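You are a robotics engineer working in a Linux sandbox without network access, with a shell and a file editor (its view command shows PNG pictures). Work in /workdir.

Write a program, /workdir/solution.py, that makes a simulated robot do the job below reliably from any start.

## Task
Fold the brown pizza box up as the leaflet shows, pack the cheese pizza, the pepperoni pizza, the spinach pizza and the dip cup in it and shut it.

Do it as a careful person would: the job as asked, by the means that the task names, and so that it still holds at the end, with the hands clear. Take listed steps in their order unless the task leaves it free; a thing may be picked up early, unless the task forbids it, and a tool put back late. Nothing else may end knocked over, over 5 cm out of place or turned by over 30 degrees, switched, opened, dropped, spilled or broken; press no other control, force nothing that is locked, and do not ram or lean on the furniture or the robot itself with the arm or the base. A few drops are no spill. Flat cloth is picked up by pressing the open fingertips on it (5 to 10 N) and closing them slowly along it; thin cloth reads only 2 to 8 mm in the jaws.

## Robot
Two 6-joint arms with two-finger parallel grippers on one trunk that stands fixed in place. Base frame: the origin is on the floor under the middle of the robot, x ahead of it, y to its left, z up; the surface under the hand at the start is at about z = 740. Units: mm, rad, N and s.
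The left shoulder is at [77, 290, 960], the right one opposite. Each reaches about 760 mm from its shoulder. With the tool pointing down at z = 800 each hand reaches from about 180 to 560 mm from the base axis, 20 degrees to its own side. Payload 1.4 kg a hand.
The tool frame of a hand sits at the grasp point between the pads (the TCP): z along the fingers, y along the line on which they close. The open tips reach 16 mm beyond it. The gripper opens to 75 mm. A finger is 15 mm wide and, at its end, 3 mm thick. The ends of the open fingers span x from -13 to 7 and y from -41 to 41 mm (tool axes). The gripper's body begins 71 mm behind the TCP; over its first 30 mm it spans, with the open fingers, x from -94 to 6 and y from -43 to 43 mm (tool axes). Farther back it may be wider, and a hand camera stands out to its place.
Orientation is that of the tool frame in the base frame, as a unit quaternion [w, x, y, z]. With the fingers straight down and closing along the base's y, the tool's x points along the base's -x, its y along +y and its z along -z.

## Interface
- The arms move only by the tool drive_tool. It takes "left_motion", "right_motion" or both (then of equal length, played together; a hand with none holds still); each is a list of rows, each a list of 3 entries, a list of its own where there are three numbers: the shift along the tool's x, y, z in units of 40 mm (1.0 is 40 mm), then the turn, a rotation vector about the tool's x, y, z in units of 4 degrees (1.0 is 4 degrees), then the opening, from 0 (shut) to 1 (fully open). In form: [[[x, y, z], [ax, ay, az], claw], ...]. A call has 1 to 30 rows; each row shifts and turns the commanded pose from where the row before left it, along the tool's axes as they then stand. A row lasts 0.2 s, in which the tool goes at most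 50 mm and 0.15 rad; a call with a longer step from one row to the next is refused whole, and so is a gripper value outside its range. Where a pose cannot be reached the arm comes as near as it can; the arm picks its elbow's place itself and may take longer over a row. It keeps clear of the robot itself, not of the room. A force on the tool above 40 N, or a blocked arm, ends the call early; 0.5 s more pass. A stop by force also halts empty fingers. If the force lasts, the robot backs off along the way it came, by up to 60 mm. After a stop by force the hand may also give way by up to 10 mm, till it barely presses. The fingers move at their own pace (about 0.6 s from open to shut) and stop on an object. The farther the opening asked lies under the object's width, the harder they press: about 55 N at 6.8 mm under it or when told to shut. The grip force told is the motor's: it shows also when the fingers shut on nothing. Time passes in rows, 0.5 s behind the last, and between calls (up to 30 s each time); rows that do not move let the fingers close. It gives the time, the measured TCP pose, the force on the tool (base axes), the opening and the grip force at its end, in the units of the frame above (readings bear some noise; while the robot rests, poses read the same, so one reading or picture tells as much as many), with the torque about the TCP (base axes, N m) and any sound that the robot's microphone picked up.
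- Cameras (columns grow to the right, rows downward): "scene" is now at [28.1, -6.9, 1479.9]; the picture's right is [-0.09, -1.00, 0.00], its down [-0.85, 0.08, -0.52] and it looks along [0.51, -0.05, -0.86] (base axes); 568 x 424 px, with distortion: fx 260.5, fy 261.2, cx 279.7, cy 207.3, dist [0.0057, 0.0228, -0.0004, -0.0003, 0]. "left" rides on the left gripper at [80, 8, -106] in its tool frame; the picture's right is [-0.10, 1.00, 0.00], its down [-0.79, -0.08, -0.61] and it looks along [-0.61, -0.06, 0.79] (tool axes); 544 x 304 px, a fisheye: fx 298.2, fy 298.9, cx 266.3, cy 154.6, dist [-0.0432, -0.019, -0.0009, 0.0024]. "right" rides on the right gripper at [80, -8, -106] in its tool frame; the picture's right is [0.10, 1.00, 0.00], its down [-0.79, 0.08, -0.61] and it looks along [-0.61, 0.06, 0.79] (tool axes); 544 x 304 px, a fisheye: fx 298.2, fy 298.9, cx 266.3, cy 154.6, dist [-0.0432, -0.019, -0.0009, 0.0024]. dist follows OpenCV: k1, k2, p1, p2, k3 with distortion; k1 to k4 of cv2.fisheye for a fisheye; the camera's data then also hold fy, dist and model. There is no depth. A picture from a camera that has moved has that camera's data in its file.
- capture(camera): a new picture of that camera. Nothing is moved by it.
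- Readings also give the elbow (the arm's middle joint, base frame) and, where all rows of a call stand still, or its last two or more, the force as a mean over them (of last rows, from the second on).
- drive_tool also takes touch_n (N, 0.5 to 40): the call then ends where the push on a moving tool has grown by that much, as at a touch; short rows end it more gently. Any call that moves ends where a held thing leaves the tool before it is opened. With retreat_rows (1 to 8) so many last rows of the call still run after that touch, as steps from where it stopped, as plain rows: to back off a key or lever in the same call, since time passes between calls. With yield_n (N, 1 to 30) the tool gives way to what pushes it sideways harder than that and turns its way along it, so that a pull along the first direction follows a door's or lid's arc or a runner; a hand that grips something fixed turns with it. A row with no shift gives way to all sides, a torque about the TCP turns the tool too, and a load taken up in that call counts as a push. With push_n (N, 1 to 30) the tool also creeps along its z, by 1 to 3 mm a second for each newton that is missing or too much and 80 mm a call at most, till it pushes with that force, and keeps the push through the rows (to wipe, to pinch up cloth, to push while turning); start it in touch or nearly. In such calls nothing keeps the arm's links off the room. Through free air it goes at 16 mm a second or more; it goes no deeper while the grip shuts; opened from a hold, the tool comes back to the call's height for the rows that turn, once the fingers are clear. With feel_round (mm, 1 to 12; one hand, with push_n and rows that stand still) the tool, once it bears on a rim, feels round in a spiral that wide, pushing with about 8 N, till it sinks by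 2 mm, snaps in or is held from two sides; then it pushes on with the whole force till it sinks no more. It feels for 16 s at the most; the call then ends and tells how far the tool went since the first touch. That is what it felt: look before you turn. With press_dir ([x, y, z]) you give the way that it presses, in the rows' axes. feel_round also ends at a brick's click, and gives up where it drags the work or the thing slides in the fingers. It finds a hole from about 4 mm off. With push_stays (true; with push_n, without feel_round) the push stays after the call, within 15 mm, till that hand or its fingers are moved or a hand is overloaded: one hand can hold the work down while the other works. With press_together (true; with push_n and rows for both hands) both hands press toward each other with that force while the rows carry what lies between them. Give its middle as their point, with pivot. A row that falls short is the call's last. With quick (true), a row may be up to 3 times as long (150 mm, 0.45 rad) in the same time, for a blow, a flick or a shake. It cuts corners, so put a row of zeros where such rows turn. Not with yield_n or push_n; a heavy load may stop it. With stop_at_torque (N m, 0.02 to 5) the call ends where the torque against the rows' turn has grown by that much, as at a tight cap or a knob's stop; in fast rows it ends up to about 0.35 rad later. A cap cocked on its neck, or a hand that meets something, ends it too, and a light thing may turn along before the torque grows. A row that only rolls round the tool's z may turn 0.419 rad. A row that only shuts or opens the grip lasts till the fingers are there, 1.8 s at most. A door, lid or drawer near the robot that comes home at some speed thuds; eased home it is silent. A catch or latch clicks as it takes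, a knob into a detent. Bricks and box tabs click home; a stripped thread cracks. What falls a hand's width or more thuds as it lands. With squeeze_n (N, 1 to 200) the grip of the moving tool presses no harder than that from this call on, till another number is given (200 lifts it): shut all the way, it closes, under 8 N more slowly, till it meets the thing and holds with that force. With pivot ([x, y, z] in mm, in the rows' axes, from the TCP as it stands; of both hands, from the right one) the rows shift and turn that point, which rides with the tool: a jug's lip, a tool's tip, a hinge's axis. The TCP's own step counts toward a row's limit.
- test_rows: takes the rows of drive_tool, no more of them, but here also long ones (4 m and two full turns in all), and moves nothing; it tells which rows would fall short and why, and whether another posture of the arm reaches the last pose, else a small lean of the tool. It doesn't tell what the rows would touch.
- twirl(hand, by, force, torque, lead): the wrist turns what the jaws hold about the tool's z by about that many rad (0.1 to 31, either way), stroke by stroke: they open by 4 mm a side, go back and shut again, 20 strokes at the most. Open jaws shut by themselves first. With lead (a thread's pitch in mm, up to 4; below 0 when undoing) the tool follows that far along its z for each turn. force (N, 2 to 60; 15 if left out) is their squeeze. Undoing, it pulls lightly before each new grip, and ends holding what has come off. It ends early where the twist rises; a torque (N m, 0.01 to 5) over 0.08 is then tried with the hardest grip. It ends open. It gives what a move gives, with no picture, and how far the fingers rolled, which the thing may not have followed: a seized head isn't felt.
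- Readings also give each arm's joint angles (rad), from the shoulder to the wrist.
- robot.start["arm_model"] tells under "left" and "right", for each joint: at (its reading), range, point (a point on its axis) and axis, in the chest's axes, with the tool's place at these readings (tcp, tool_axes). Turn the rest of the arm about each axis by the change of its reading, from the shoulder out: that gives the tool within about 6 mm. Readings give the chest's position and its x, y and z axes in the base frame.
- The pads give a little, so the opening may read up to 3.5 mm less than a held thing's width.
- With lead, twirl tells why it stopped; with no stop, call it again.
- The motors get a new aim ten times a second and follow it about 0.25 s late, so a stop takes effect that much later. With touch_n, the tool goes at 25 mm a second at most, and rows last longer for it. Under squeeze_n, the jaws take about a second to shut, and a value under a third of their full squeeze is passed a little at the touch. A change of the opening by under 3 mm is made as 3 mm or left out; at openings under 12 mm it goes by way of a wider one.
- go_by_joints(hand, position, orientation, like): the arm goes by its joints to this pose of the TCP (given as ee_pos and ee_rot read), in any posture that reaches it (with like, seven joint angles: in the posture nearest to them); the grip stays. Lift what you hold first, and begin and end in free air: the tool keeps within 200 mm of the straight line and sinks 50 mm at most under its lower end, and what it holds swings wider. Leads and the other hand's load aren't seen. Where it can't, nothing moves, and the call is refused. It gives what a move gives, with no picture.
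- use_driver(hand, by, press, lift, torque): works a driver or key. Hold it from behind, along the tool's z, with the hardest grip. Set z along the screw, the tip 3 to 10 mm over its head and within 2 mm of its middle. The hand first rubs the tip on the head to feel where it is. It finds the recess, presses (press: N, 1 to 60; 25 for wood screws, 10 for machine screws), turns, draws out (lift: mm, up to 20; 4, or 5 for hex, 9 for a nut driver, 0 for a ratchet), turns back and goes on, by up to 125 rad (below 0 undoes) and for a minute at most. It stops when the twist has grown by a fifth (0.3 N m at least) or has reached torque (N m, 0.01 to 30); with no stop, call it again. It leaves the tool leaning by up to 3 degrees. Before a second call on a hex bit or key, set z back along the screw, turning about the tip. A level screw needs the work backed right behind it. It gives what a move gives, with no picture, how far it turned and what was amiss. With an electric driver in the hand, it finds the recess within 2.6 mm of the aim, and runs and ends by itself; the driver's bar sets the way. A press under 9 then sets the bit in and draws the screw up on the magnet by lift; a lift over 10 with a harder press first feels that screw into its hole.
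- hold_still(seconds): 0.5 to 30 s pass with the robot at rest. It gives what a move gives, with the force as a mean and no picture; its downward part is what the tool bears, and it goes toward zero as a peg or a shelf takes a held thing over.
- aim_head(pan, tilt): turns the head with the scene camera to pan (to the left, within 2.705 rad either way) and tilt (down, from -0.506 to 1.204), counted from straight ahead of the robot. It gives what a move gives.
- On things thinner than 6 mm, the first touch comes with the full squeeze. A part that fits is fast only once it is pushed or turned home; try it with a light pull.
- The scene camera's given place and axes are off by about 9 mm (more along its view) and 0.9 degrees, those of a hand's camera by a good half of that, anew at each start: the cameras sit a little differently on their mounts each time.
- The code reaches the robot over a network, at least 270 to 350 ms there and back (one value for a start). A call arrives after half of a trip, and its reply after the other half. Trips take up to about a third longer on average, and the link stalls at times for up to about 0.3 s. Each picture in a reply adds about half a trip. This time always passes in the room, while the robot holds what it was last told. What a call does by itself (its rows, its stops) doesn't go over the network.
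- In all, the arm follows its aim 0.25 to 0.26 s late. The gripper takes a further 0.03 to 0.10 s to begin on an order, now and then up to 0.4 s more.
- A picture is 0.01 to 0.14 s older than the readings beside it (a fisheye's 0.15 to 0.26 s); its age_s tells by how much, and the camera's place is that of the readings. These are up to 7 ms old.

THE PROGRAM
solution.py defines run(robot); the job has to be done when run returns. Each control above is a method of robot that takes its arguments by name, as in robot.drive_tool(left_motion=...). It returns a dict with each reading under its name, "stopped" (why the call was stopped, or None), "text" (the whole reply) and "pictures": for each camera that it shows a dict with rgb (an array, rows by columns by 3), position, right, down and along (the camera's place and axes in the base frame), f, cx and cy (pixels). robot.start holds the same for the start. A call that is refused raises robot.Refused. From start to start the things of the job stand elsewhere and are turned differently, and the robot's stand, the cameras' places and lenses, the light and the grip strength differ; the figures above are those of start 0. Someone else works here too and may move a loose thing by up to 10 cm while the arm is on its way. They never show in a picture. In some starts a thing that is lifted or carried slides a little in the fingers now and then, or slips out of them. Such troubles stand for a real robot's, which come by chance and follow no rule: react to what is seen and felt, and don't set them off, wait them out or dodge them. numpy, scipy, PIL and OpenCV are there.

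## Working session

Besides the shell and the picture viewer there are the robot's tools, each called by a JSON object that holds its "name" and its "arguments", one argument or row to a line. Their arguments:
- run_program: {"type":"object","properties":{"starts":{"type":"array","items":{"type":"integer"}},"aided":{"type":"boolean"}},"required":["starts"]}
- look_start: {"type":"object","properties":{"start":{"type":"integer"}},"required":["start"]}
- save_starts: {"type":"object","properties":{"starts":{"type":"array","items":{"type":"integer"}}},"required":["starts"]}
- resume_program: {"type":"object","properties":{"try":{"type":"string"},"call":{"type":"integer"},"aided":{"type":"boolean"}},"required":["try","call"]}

Start 0 reads:
clock: 0.0
left_ee_pos: [312.6, 117.6, 982.6]
left_ee_rot: [0.001, 0.006, 1.0, -0.005]
left_force: [0.0, 0.1, -0.6]
left_moment: [-0.03, -0.01, -0.01]
left_width: 75.2
left_finger_force: 0.1
left_joint angles: [0.55, 0.286, 0.0, 1.485, 1.361, 1.562, 0.538]
left_elbow: [141.0, 250.9, 1212.9]
right_ee_pos: [304.4, -138.1, 1019.5]
right_ee_rot: [0.002, -0.005, 1.0, 0.004]
right_force: [0.9, 0.3, 0.3]
right_moment: [-0.02, 0.01, -0.02]
right_width: 75.2
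right_finger_force: 0.0
right_joint angles: [0.51, 0.232, 0.0, 1.407, 1.496, 1.566, 0.499]
right_elbow: [130.0, -260.9, 1217.0]
chest position: [-0.1, -0.0, 960.1]
chest axes: [[1.0, 0.0, 0.0], [0.0, 1.0, 0.0], [0.0, 0.0, 1.0]]
head pan, tilt: [-0.093, 1.03]
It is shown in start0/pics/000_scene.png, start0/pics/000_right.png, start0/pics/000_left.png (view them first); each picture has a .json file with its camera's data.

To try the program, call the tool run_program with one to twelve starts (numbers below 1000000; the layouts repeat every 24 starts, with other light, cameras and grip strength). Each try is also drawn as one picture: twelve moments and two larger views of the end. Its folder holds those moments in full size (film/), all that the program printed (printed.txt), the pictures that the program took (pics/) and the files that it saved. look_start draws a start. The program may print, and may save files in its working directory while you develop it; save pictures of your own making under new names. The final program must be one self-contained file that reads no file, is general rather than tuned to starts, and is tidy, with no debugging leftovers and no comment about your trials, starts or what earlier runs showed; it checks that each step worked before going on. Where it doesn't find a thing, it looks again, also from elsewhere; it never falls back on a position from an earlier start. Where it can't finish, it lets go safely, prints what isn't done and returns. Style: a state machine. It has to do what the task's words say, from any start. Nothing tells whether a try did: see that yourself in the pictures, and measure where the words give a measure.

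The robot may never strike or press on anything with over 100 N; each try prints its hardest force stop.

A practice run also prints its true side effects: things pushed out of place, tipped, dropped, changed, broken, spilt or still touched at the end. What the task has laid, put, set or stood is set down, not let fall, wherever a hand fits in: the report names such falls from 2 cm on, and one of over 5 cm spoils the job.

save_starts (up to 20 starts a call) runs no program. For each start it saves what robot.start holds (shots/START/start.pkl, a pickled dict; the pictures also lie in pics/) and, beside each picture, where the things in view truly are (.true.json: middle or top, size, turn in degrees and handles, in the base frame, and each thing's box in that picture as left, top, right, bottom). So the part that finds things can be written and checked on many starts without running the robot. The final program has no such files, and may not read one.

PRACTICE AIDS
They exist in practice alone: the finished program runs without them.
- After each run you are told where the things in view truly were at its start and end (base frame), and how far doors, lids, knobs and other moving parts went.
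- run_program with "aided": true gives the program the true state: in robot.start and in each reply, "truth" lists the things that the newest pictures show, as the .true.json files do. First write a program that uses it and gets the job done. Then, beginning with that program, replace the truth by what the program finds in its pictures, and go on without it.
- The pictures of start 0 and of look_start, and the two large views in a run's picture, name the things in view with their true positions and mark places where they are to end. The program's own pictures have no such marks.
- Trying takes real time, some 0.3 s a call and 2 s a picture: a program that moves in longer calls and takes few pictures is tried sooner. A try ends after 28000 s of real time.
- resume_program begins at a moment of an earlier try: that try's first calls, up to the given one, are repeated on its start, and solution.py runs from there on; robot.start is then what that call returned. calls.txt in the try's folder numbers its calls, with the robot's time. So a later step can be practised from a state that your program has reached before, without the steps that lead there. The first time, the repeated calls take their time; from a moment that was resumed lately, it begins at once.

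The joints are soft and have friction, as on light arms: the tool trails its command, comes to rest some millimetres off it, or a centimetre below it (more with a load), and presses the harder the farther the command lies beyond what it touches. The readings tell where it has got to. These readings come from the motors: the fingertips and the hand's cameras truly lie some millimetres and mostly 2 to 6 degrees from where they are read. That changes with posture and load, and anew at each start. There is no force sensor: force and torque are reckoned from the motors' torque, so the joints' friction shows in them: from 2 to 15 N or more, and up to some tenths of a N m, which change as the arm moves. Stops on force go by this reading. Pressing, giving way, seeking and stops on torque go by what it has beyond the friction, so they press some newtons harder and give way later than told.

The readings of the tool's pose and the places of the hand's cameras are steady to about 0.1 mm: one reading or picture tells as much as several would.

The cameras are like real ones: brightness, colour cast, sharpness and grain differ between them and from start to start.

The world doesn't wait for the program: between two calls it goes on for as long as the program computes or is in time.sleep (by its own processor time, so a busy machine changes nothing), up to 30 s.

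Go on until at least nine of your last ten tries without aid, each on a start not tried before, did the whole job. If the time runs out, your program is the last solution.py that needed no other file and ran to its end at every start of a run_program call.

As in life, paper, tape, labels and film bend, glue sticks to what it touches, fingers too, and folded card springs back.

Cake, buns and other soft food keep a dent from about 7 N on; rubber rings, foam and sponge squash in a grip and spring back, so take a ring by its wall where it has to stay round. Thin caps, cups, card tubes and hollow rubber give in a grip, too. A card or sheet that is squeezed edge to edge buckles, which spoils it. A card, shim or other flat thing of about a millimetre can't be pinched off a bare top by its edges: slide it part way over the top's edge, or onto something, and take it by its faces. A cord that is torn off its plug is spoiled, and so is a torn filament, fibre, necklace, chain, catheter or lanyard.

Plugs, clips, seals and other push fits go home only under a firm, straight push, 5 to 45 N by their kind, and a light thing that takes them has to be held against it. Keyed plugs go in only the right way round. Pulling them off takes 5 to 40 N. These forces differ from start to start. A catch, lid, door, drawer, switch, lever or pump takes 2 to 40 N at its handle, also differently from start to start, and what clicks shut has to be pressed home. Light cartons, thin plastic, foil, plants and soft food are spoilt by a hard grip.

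```bash
cd /workdir; ls -laR . | head -50; cat start0/pics/*.json | head -150; nproc; free -g; python3 -c "import cv2, numpy, scipy; print(cv2.__version__, numpy.__version__, scipy.__version__)"
```

```text
.:
total 16
drwxr-xr-x  4 agent agent 4096 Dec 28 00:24 .
drwxr-xr-x 22 root  root  4096 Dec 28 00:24 ..
drwxr-xr-x  2 agent agent 4096 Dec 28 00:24 pics
drwxr-xr-x  3 agent agent 4096 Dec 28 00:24 start0

./pics:
total 8
drwxr-xr-x 2 agent agent 4096 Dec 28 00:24 .
drwxr-xr-x 4 agent agent 4096 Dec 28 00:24 ..

./start0:
total 12
drwxr-xr-x 3 agent agent 4096 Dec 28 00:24 .
drwxr-xr-x 4 agent agent 4096 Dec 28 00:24 ..
drwxr-xr-x 2 agent agent 4096 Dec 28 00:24 pics

./start0/pics:
total 928
drwxr-xr-x 2 agent agent   4096 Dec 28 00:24 .
drwxr-xr-x 3 agent agent   4096 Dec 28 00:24 ..
-rw-r--r-- 1 agent agent    270 Jan  1  1970 000_left.json
-rw-r--r-- 1 agent agent 280476 Jan  1  1970 000_left.png
-rw-r--r-- 1 agent agent    272 Jan  1  1970 000_right.json
-rw-r--r-- 1 agent agent 280453 Jan  1  1970 000_right.png
-rw-r--r-- 1 agent agent    274 Jan  1  1970 000_scene.json
-rw-r--r-- 1 agent agent 362269 Jan  1  1970 000_scene.png
{"position": [232.1, 127.3, 1088.1], "right": [0.1089, 0.994, -0.0098], "down": [0.785, -0.08, 0.6143], "along": [0.6098, -0.0746, -0.7891], "f": 298.2, "cx": 266.3, "cy": 154.6, "fy": 298.9, "dist": [-0.0432, -0.019, -0.0009, 0.0024], "model": "fisheye", "age_s": 0.18}{"position": [226.4, -147.3, 1125.5], "right": [-0.1083, 0.9941, 0.0089], "down": [0.7842, 0.08, 0.6153], "along": [0.6109, 0.0736, -0.7883], "f": 298.2, "cx": 266.3, "cy": 154.6, "fy": 298.9, "dist": [-0.0432, -0.019, -0.0009, 0.0024], "model": "fisheye", "age_s": 0.188}{"position": [28.1, -6.9, 1479.9], "right": [-0.0924, -0.9957, 0.0], "down": [-0.8533, 0.0792, -0.5154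], "along": [0.5132, -0.0476, -0.8569], "f": 260.5, "cx": 279.7, "cy": 207.3, "fy": 261.2, "dist": [0.0057, 0.0228, -0.0004, -0.0003, 0], "model": "radial", "age_s": 0.117}2
               total        used        free      shared  buff/cache   available
Mem:               3           0           3           0           0           3
Swap:              0           0           0
4.12.0 2.3.5 1.16.1
```

View /workdir/start0/pics/000_scene.png

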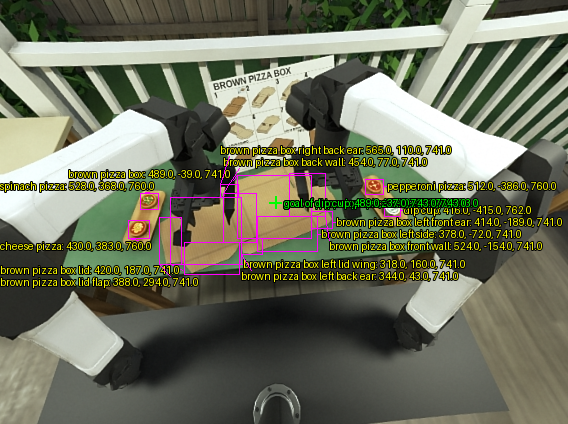

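View /workdir/start0/pics/000_right.png

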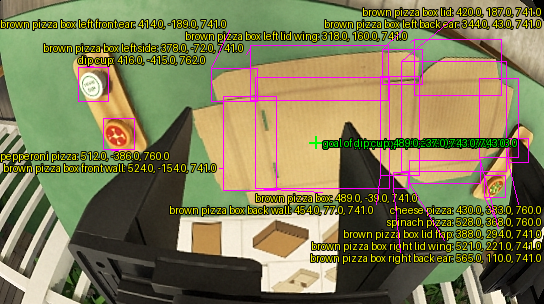

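View /workdir/start0/pics/000_left.png

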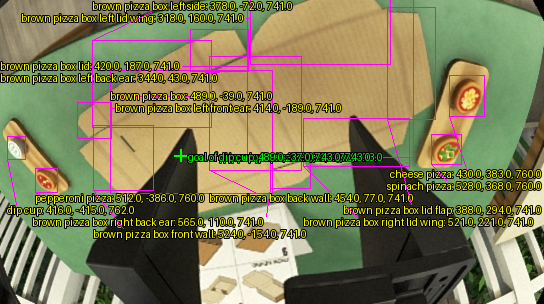

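{"name": "save_starts", "arguments": {
  "starts": [0,1,2,3,4,5,6,7,8,9,10,11,12,13,14,15,16,17,18,19]
}}

```text
shots/0: start.pkl, pics/000_scene.true.json, pics/000_right.true.json, pics/000_left.true.json
shots/1: start.pkl, pics/000_scene.true.json, pics/000_right.true.json, pics/000_left.true.json
shots/2: start.pkl, pics/000_scene.true.json, pics/000_right.true.json, pics/000_left.true.json
shots/3: start.pkl, pics/000_scene.true.json, pics/000_right.true.json, pics/000_left.true.json
shots/4: start.pkl, pics/000_scene.true.json, pics/000_right.true.json, pics/000_left.true.json
shots/5: start.pkl, pics/000_scene.true.json, pics/000_right.true.json, pics/000_left.true.json
shots/6: start.pkl, pics/000_scene.true.json, pics/000_right.true.json, pics/000_left.true.json
shots/7: start.pkl, pics/000_scene.true.json, pics/000_right.true.json, pics/000_left.true.json
shots/8: start.pkl, pics/000_scene.true.json, pics/000_right.true.json, pics/000_left.true.json
shots/9: start.pkl, pics/000_scene.true.json, pics/000_right.true.json, pics/000_left.true.json
shots/10: start.pkl, pics/000_scene.true.json, pics/000_right.true.json, pics/000_left.true.json
shots/11: start.pkl, pics/000_scene.true.json, pics/000_right.true.json, pics/000_left.true.json
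shots/12: start.pkl, pics/000_scene.true.json, pics/000_right.true.json, pics/000_left.true.json
shots/13: start.pkl, pics/000_scene.true.json, pics/000_right.true.json, pics/000_left.true.json
shots/14: start.pkl, pics/000_scene.true.json, pics/000_right.true.json, pics/000_left.true.json
shots/15: start.pkl, pics/000_scene.true.json, pics/000_right.true.json, pics/000_left.true.json
shots/16: start.pkl, pics/000_scene.true.json, pics/000_right.true.json, pics/000_left.true.json
shots/17: start.pkl, pics/000_scene.true.json, pics/000_right.true.json, pics/000_left.true.json
shots/18: start.pkl, pics/000_scene.true.json, pics/000_right.true.json, pics/000_left.true.json
shots/19: start.pkl, pics/000_scene.true.json, pics/000_right.true.json, pics/000_left.true.json
```

{"name": "save_starts", "arguments": {
  "starts": [20,21,22,23]
}}

```text
shots/20: start.pkl, pics/000_scene.true.json, pics/000_right.true.json, pics/000_left.true.json
shots/21: start.pkl, pics/000_scene.true.json, pics/000_right.true.json, pics/000_left.true.json
shots/22: start.pkl, pics/000_scene.true.json, pics/000_right.true.json, pics/000_left.true.json
shots/23: start.pkl, pics/000_scene.true.json, pics/000_right.true.json, pics/000_left.true.json
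```

```bash
cd /workdir; ls shots/0 shots/0/pics; python3 - <<'E'
import json,pickle
d=json.load(open('shots/0/pics/000_scene.true.json'))
for t in (d if isinstance(d,list) else [d]): print(t)
s=pickle.load(open('shots/0/start.pkl','rb'))
for k,v in s.items():
    if k!='pictures': print(k,':',v)
print({k:list(v.keys()) for k,v in s['pictures'].items()})
E
```

```text
shots/0:
pics
start.pkl

shots/0/pics:
000_left.json
000_left.png
000_left.true.json
000_right.json
000_right.png
000_right.true.json
000_scene.json
000_scene.png
000_scene.true.json
{'time_s': 0.0, 'things': [{'name': 'brown pizza box', 'centre': [489.0, -39.0, 741.0], 'size': [183.0, 193.0, 3.0], 'yaw': 17.0, 'tilt': 0, 'foot_top_z': [740.0, 743.0], 'box': [237, 175, 311, 238]}, {'name': 'cheese pizza', 'centre': [430.0, 383.0, 760.0], 'size': [55.0, 55.0, 17.0], 'yaw': -99.0, 'tilt': 0, 'foot_top_z': [752.0, 769.0], 'box': [128, 220, 149, 238]}, {'name': 'brown pizza box inside', 'top': [489.0, -37.0, 743.0], 'size': [156.0, 156.0], 'yaw': 17.0}, {'name': 'pepperoni pizza', 'centre': [512.0, -386.0, 760.0], 'size': [55.0, 55.0, 17.0], 'yaw': 147.0, 'tilt': 0, 'foot_top_z': [752.0, 769.0], 'box': [365, 179, 383, 194]}, {'name': 'spinach pizza', 'centre': [528.0, 368.0, 760.0], 'size': [55.0, 55.0, 17.0], 'yaw': -19.0, 'tilt': 0, 'foot_top_z': [752.0, 769.0], 'box': [140, 193, 158, 209]}, {'name': 'dip cup', 'centre': [416.0, -415.0, 762.0], 'size': [46.0, 46.0, 20.0], 'yaw': 107.0, 'tilt': 0, 'foot_top_z': [752.0, 772.0], 'box': [384, 202, 400, 216]}, {'name': 'brown pizza box left lid wing', 'centre': [318.0, 160.0, 741.0], 'handles': [[302.0, 166.0, 741.0]], 'moves': 'turns', 'axis': [-0.29, 0.96, 0.0], 'pivot': [337.0, 162.0, 741.0], 'now': 0.0, 'shut_open': [90.0, 0.0], 'box': [184, 242, 239, 274]},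 {'name': 'brown pizza box left back ear', 'centre': [344.0, 43.0, 741.0], 'handles': [[347.0, 65.0, 741.0]], 'moves': 'turns', 'axis': [0.96, 0.29, 0.0], 'pivot': [351.0, 17.0, 741.0], 'now': 0.0, 'shut_open': [90.0, 0.0], 'box': [241, 238, 262, 254]}, {'name': 'brown pizza box lid', 'centre': [420.0, 187.0, 741.0], 'moves': 'turns', 'axis': [0.96, 0.29, 0.0], 'pivot': [447.0, 100.0, 741.0], 'now': 0.0, 'shut_open': [90.0, 0.0], 'box': [170, 197, 241, 264]}, {'name': 'brown pizza box back wall', 'centre': [454.0, 77.0, 741.0], 'moves': 'turns', 'axis': [0.96, 0.29, 0.0], 'pivot': [461.0, 54.0, 741.0], 'now': -0.0, 'shut_open': [90.0, 0.0], 'box': [223, 193, 256, 242]}, {'name': 'brown pizza box left side', 'centre': [378.0, -72.0, 741.0], 'moves': 'turns', 'axis': [-0.29, 0.96, 0.0], 'pivot': [401.0, -65.0, 741.0], 'now': 0.0, 'shut_open': [90.0, 0.0], 'box': [257, 216, 317, 251]}, {'name': 'brown pizza box left front ear', 'centre': [414.0, -189.0, 741.0], 'handles': [[430.0, -208.0, 741.0]], 'moves': 'turns', 'axis': [-0.96, -0.29, 0.0], 'pivot': [405.0, -162.0, 741.0], 'now': -0.0, 'shut_open': [90.0, 0.0], 'box': [311, 211, 332, 228]}, {'name': 'brown pizza box lid flap', 'centre': [388.0, 294.0, 741.0], 'handles': [[385.0, 305.0, 741.0]], 'moves': 'turns', 'axis': [0.96, 0.29, 0.0], 'pivot': [394.0, 275.0, 741.0], 'now': 0.0, 'shut_open': [90.0, 0.0], 'box': [159, 217, 181, 264]}, {'name': 'brown pizza box right lid wing', 'centre': [521.0, 221.0, 741.0], 'handles': [[530.0, 235.0, 741.0]], 'moves': 'turns', 'axis': [0.29, -0.96, 0.0], 'pivot': [504.0, 213.0, 741.0], 'now': 0.0, 'shut_open': [90.0, 0.0]}, {'name': 'brown pizza box right back ear', 'centre': [565.0, 110.0, 741.0], 'handles': [[555.0, 128.0, 741.0]], 'moves': 'turns', 'axis': [0.96, 0.29, 0.0], 'pivot':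 [573.0, 84.0, 741.0], 'now': 0.0, 'shut_open': [90.0, 0.0], 'box': [220, 184, 238, 197]}, {'name': 'brown pizza box front wall', 'centre': [524.0, -154.0, 741.0], 'moves': 'turns', 'axis': [-0.96, -0.29, 0.0], 'pivot': [517.0, -131.0, 741.0], 'now': -0.0, 'shut_open': [90.0, 0.0], 'box': [289, 173, 325, 216]}]}
stopped : None
text : clock: 0.0
left_ee_pos: [312.6, 117.6, 982.6]
left_ee_rot: [0.001, 0.006, 1.0, -0.005]
left_force: [0.0, 0.1, -0.6]
left_moment: [-0.03, -0.01, -0.01]
left_width: 75.2
left_finger_force: 0.1
left_joint angles: [0.55, 0.286, 0.0, 1.485, 1.361, 1.562, 0.538]
left_elbow: [141.0, 250.9, 1212.9]
right_ee_pos: [304.4, -138.1, 1019.5]
right_ee_rot: [0.002, -0.005, 1.0, 0.004]
right_force: [0.9, 0.3, 0.3]
right_moment: [-0.02, 0.01, -0.02]
right_width: 75.2
right_finger_force: 0.0
right_joint angles: [0.51, 0.232, 0.0, 1.407, 1.496, 1.566, 0.499]
right_elbow: [130.0, -260.9, 1217.0]
chest position: [-0.1, -0.0, 960.1]
chest axes: [[1.0, 0.0, 0.0], [0.0, 1.0, 0.0], [0.0, 0.0, 1.0]]
head pan, tilt: [-0.093, 1.03]
clock : 0.0
left_ee_pos : [312.6, 117.6, 982.6]
left_ee_rot : [0.001, 0.006, 1.0, -0.005]
left_force : [0.0, 0.1, -0.6]
left_moment : [-0.03, -0.01, -0.01]
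left_width : 75.2
left_finger_force : 0.1
left_joint angles : [0.55, 0.286, 0.0, 1.485, 1.361, 1.562, 0.538]
left_elbow : [141.0, 250.9, 1212.9]
right_ee_pos : [304.4, -138.1, 1019.5]
right_ee_rot : [0.002, -0.005, 1.0, 0.004]
right_force : [0.9, 0.3, 0.3]
right_moment : [-0.02, 0.01, -0.02]
right_width : 75.2
right_finger_force : 0.0
right_joint angles : [0.51, 0.232, 0.0, 1.407, 1.496, 1.566, 0.499]
right_elbow : [130.0, -260.9, 1217.0]
chest position : [-0.1, -0.0, 960.1]
chest axes : [[1.0, 0.0, 0.0], [0.0, 1.0, 0.0], [0.0, 0.0, 1.0]]
head pan, tilt : [-0.093, 1.03]
arm_model : {'left': {'at': [0.54926, 0.28711, 0.0, 1.48545, 1.36171, 1.56294, 0.53756], 'range': [[-2.58309, 3.01942], [-1.53589, 2.05949], [0.0, 0.0], [0.03491, 3.05433], [-1.53589, 1.53589], [0.03491, 3.10669], [-2.05949, 2.05949]], 'point': [[60.0, 300.0, -40.9], [77.0, 289.5, 0.0], [77.0, 289.5, 0.0], [140.8, 250.5, 253.2], [355.8, 118.9, 262.9], [390.0, 98.1, 189.2], [356.3, 118.3, 153.6]], 'axis': [[0.0, 0.0, -1.0], [0.522, 0.8529, 0.0], [0.0, 0.0, 0.0], [0.522, 0.8529, 0.0], [0.522, 0.8529, 0.0], [0.8529, -0.522, 0.0072], [-0.002, 0.0105, 0.9999]], 'slides': [False, False, False, False, False, False, False], 'tcp': [312.6, 117.4, 22.5], 'tool_axes': [[-0.9999, 0.0117, -0.0022], [0.0117, 0.9999, -0.0105], [0.002, -0.0105, -0.9999]]}, 'right': {'at': [0.50999, 0.2323, 0.0, 1.40639, 1.4954, 1.56521, 0.49934], 'range': [[-2.58309, 3.01942], [-1.53589, 2.05949], [0.0, 0.0], [0.03491, 3.05433], [-1.53589, 1.53589], [0.03491, 3.10669], [-2.05949, 2.05949]], 'point': [[60.0, -300.0, -40.9], [77.4, -290.2, 0.0], [77.4, -290.2, 0.0], [130.5, -260.5, 256.9], [347.4, -139.2, 300.1], [382.4, -119.7, 226.4], [348.0, -138.7, 190.8]], 'axis': [[0.0, 0.0, 1.0], [-0.4881, 0.8728, 0.0], [0.0, 0.0, 0.0], [-0.4881, 0.8728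, 0.0], [-0.4881, 0.8728, 0.0], [-0.8728, -0.4881, -0.0075], [0.0038, 0.0086, -1.0]], 'slides': [False, False, False, False, False, False, False], 'tcp': [304.5, -138.0, 59.7], 'tool_axes': [[-0.9999, -0.0106, -0.0039], [-0.0107, 0.9999, 0.0085], [0.0038, 0.0086, -1.0]]}}
{'scene': ['position', 'right', 'down', 'along', 'f', 'cx', 'cy', 'fy', 'dist', 'model', 'age_s', 'rgb'], 'right': ['position', 'right', 'down', 'along', 'f', 'cx', 'cy', 'fy', 'dist', 'model', 'age_s', 'rgb'], 'left': ['position', 'right', 'down', 'along', 'f', 'cx', 'cy', 'fy', 'dist', 'model', 'age_s', 'rgb']}
```

```bash
cd /workdir; python3 - <<'E'
import json,pickle
import numpy as np
from PIL import Image
for s in range(24):
    th={}
    for c in ['scene','left','right']:
        for t in json.load(open(f'shots/{s}/pics/000_{c}.true.json'))['things']:
            th[t['name']]=t
    b=th['brown pizza box']
    print(s,b['centre'],b['size'],b['yaw'],th.get('brown pizza box inside',{}).get('size'),[ (k[:4],th[k]['centre'],th[k]['size'][0],th[k]['size'][2]) for k in th if 'box' not in k], len(th))
ims=[Image.open(f'shots/{s}/pics/000_scene.png') for s in range(24)]
for k in range(2):
    W=Image.new('RGB',(568*3,424*4))
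    for i in range(12): W.paste(ims[k*12+i],((i%3)*568,(i//3)*424))
    W.save(f'/tmp/all{k}.png')
E
```

```text
0 [489.0, -39.0, 741.0] [183.0, 193.0, 3.0] 17.0 [156.0, 156.0] [('chee', [430.0, 383.0, 760.0], 55.0, 17.0), ('pepp', [512.0, -386.0, 760.0], 55.0, 17.0), ('spin', [528.0, 368.0, 760.0], 55.0, 17.0), ('dip ', [416.0, -415.0, 762.0], 46.0, 20.0)] 16
1 [479.0, -20.0, 741.0] [183.0, 193.0, 3.0] 19.0 [156.0, 156.0] [('chee', [494.0, 480.0, 760.0], 55.0, 17.0), ('pepp', [490.0, -421.0, 760.0], 55.0, 17.0), ('spin', [394.0, 481.0, 760.0], 55.0, 17.0), ('dip ', [513.0, -324.0, 762.0], 46.0, 20.0)] 16
2 [403.0, -132.0, 741.0] [183.0, 193.0, 3.0] 5.0 [156.0, 156.0] [('chee', [681.0, 343.0, 760.0], 55.0, 17.0), ('pepp', [583.0, -446.0, 760.0], 55.0, 17.0), ('spin', [584.0, 317.0, 760.0], 55.0, 17.0), ('dip ', [507.0, -380.0, 762.0], 46.0, 20.0)] 16
3 [499.0, 74.0, 741.0] [183.0, 193.0, 3.0] 4.0 [156.0, 156.0] [('chee', [417.0, 507.0, 760.0], 55.0, 17.0), ('pepp', [495.0, -275.0, 760.0], 55.0, 17.0), ('spin', [466.0, 595.0, 760.0], 55.0, 17.0), ('dip ', [405.0, -317.0, 762.0], 46.0, 20.0), ('serv', [450.0, -296.0, 746.0], 84.0, 12.0)] 16
4 [466.0, -72.0, 741.0] [183.0, 193.0, 3.0] 5.0 [156.0, 156.0] [('chee', [469.0, 381.0, 760.0], 55.0, 17.0), ('pepp', [594.0, -483.0, 760.0], 55.0, 17.0), ('spin', [548.0, 441.0, 760.0], 55.0, 17.0), ('dip ', [498.0, -454.0, 762.0], 46.0, 20.0)] 16
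5 [475.0, -179.0, 741.0] [183.0, 193.0, 3.0] -4.0 [156.0, 156.0] [('chee', [622.0, 470.0, 760.0], 55.0, 17.0), ('pepp', [465.0, -477.0, 760.0], 55.0, 17.0), ('spin', [686.0, 393.0, 760.0], 55.0, 17.0), ('dip ', [552.0, -427.0, 762.0], 46.0, 20.0)] 16
6 [503.0, -32.0, 741.0] [183.0, 193.0, 3.0] -16.0 [156.0, 156.0] [('chee', [511.0, 449.0, 760.0], 55.0, 17.0), ('pepp', [588.0, -313.0, 760.0], 55.0, 17.0), ('spin', [430.0, 508.0, 760.0], 55.0, 17.0), ('dip ', [490.0, -334.0, 762.0], 46.0, 20.0), ('serv', [539.0, -324.0, 746.0], 84.0, 12.0)] 15
7 [450.0, 131.0, 741.0] [183.0, 193.0, 3.0] 35.0 [156.0, 156.0] [('chee', [500.0, 495.0, 760.0], 55.0, 17.0), ('pepp', [542.0, -323.0, 760.0], 55.0, 17.0), ('spin', [411.0, 540.0, 760.0], 55.0, 17.0), ('dip ', [638.0, -296.0, 762.0], 46.0, 20.0)] 16
8 [393.0, -63.0, 741.0] [183.0, 193.0, 3.0] -3.0 [156.0, 156.0] [('chee', [529.0, 551.0, 760.0], 55.0, 17.0), ('pepp', [603.0, -350.0, 760.0], 55.0, 17.0), ('spin', [436.0, 514.0, 760.0], 55.0, 17.0), ('dip ', [513.0, -394.0, 762.0], 46.0, 20.0), ('serv', [482.0, 532.0, 746.0], 84.0, 12.0)] 16
9 [472.0, 31.0, 741.0] [183.0, 193.0, 3.0] 20.0 [156.0, 156.0] [('chee', [572.0, 441.0, 760.0], 55.0, 17.0), ('pepp', [467.0, -396.0, 760.0], 55.0, 17.0), ('spin', [569.0, 541.0, 760.0], 55.0, 17.0), ('dip ', [545.0, -459.0, 762.0], 46.0, 20.0)] 16
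10 [379.0, -66.0, 741.0] [183.0, 193.0, 3.0] 11.0 [156.0, 156.0] [('chee', [440.0, 418.0, 760.0], 55.0, 17.0), ('pepp', [405.0, -429.0, 760.0], 55.0, 17.0), ('spin', [429.0, 517.0, 760.0], 55.0, 17.0), ('dip ', [496.0, -388.0, 762.0], 46.0, 20.0), ('serv', [450.0, -408.0, 746.0], 84.0, 12.0)] 15
11 [413.0, -70.0, 741.0] [183.0, 193.0, 3.0] 4.0 [156.0, 156.0] [('chee', [599.0, 459.0, 760.0], 55.0, 17.0), ('pepp', [579.0, -386.0, 760.0], 55.0, 17.0), ('spin', [527.0, 529.0, 760.0], 55.0, 17.0), ('dip ', [483.0, -358.0, 762.0], 46.0, 20.0), ('serv', [531.0, -372.0, 746.0], 84.0, 12.0)] 14
12 [496.0, 67.0, 741.0] [183.0, 193.0, 3.0] 29.0 [156.0, 156.0] [('chee', [571.0, 489.0, 760.0], 55.0, 17.0), ('pepp', [508.0, -423.0, 760.0], 55.0, 17.0), ('spin', [476.0, 521.0, 760.0], 55.0, 17.0), ('dip ', [569.0, -343.0, 762.0], 46.0, 20.0), ('serv', [539.0, -383.0, 746.0], 84.0, 12.0)] 11
13 [415.0, -120.0, 741.0] [183.0, 193.0, 3.0] 16.0 [156.0, 156.0] [('chee', [473.0, 366.0, 760.0], 55.0, 17.0), ('pepp', [462.0, -565.0, 760.0], 55.0, 17.0), ('spin', [407.0, 441.0, 760.0], 55.0, 17.0), ('dip ', [488.0, -468.0, 762.0], 46.0, 20.0), ('serv', [440.0, 404.0, 746.0], 84.0, 12.0)] 16
14 [489.0, 6.0, 741.0] [183.0, 193.0, 3.0] 20.0 [156.0, 156.0] [('chee', [615.0, 368.0, 760.0], 55.0, 17.0), ('pepp', [544.0, -515.0, 760.0], 55.0, 17.0), ('spin', [631.0, 269.0, 760.0], 55.0, 17.0), ('dip ', [449.0, -483.0, 762.0], 46.0, 20.0)] 16
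15 [383.0, -132.0, 741.0] [183.0, 193.0, 3.0] 19.0 [156.0, 156.0] [('chee', [348.0, 320.0, 760.0], 55.0, 17.0), ('pepp', [419.0, -471.0, 760.0], 55.0, 17.0), ('spin', [440.0, 360.0, 760.0], 55.0, 17.0), ('dip ', [380.0, -564.0, 762.0], 46.0, 20.0), ('serv', [394.0, 340.0, 746.0], 84.0, 12.0)] 16
16 [499.0, -128.0, 741.0] [183.0, 193.0, 3.0] -18.0 [156.0, 156.0] [('chee', [525.0, 417.0, 760.0], 55.0, 17.0), ('pepp', [681.0, -421.0, 760.0], 55.0, 17.0), ('spin', [450.0, 483.0, 760.0], 55.0, 17.0), ('dip ', [586.0, -391.0, 762.0], 46.0, 20.0), ('serv', [487.0, 450.0, 746.0], 84.0, 12.0)] 11
17 [476.0, -64.0, 741.0] [183.0, 193.0, 3.0] -14.0 [156.0, 156.0] [('chee', [675.0, 439.0, 760.0], 55.0, 17.0), ('pepp', [669.0, -486.0, 760.0], 55.0, 17.0), ('spin', [773.0, 417.0, 760.0], 55.0, 17.0), ('dip ', [588.0, -428.0, 762.0], 46.0, 20.0)] 12
18 [430.0, -139.0, 741.0] [183.0, 193.0, 3.0] 22.0 [156.0, 156.0] [('chee', [414.0, 321.0, 760.0], 55.0, 17.0), ('pepp', [406.0, -433.0, 760.0], 55.0, 17.0), ('spin', [314.0, 324.0, 760.0], 55.0, 17.0), ('dip ', [500.0, -469.0, 762.0], 46.0, 20.0), ('serv', [453.0, -451.0, 746.0], 84.0, 12.0)] 15
19 [525.0, -142.0, 741.0] [183.0, 193.0, 3.0] 18.0 [156.0, 156.0] [('chee', [516.0, 361.0, 760.0], 55.0, 17.0), ('pepp', [553.0, -434.0, 760.0], 55.0, 17.0), ('spin', [431.0, 308.0, 760.0], 55.0, 17.0), ('dip ', [486.0, -508.0, 762.0], 46.0, 20.0)] 16
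20 [391.0, 47.0, 741.0] [183.0, 193.0, 3.0] -150.0 [156.0, 156.0] [('chee', [578.0, 297.0, 760.0], 55.0, 17.0), ('pepp', [604.0, -421.0, 760.0], 55.0, 17.0), ('spin', [674.0, 325.0, 760.0], 55.0, 17.0), ('dip ', [513.0, -462.0, 762.0], 46.0, 20.0)] 16
21 [492.0, -14.0, 741.0] [183.0, 193.0, 3.0] 167.0 [156.0, 156.0] [('chee', [494.0, 420.0, 760.0], 55.0, 17.0), ('pepp', [419.0, -482.0, 760.0], 55.0, 17.0), ('spin', [397.0, 395.0, 760.0], 55.0, 17.0), ('dip ', [516.0, -458.0, 762.0], 46.0, 20.0)] 16
22 [389.0, -41.0, 741.0] [183.0, 193.0, 3.0] -6.0 [156.0, 156.0] [('chee', [390.0, 484.0, 760.0], 55.0, 17.0), ('pepp', [436.0, -376.0, 760.0], 55.0, 17.0), ('spin', [413.0, 581.0, 760.0], 55.0, 17.0), ('dip ', [396.0, -468.0, 762.0], 46.0, 20.0), ('serv', [402.0, 532.0, 746.0], 84.0, 12.0)] 16
23 [483.0, -64.0, 741.0] [183.0, 193.0, 3.0] 13.0 [156.0, 156.0] [('chee', [473.0, 388.0, 760.0], 55.0, 17.0), ('pepp', [441.0, -492.0, 760.0], 55.0, 17.0), ('spin', [567.0, 423.0, 760.0], 55.0, 17.0), ('dip ', [528.0, -541.0, 762.0], 46.0, 20.0), ('serv', [520.0, 405.0, 746.0], 84.0, 12.0)] 16
```

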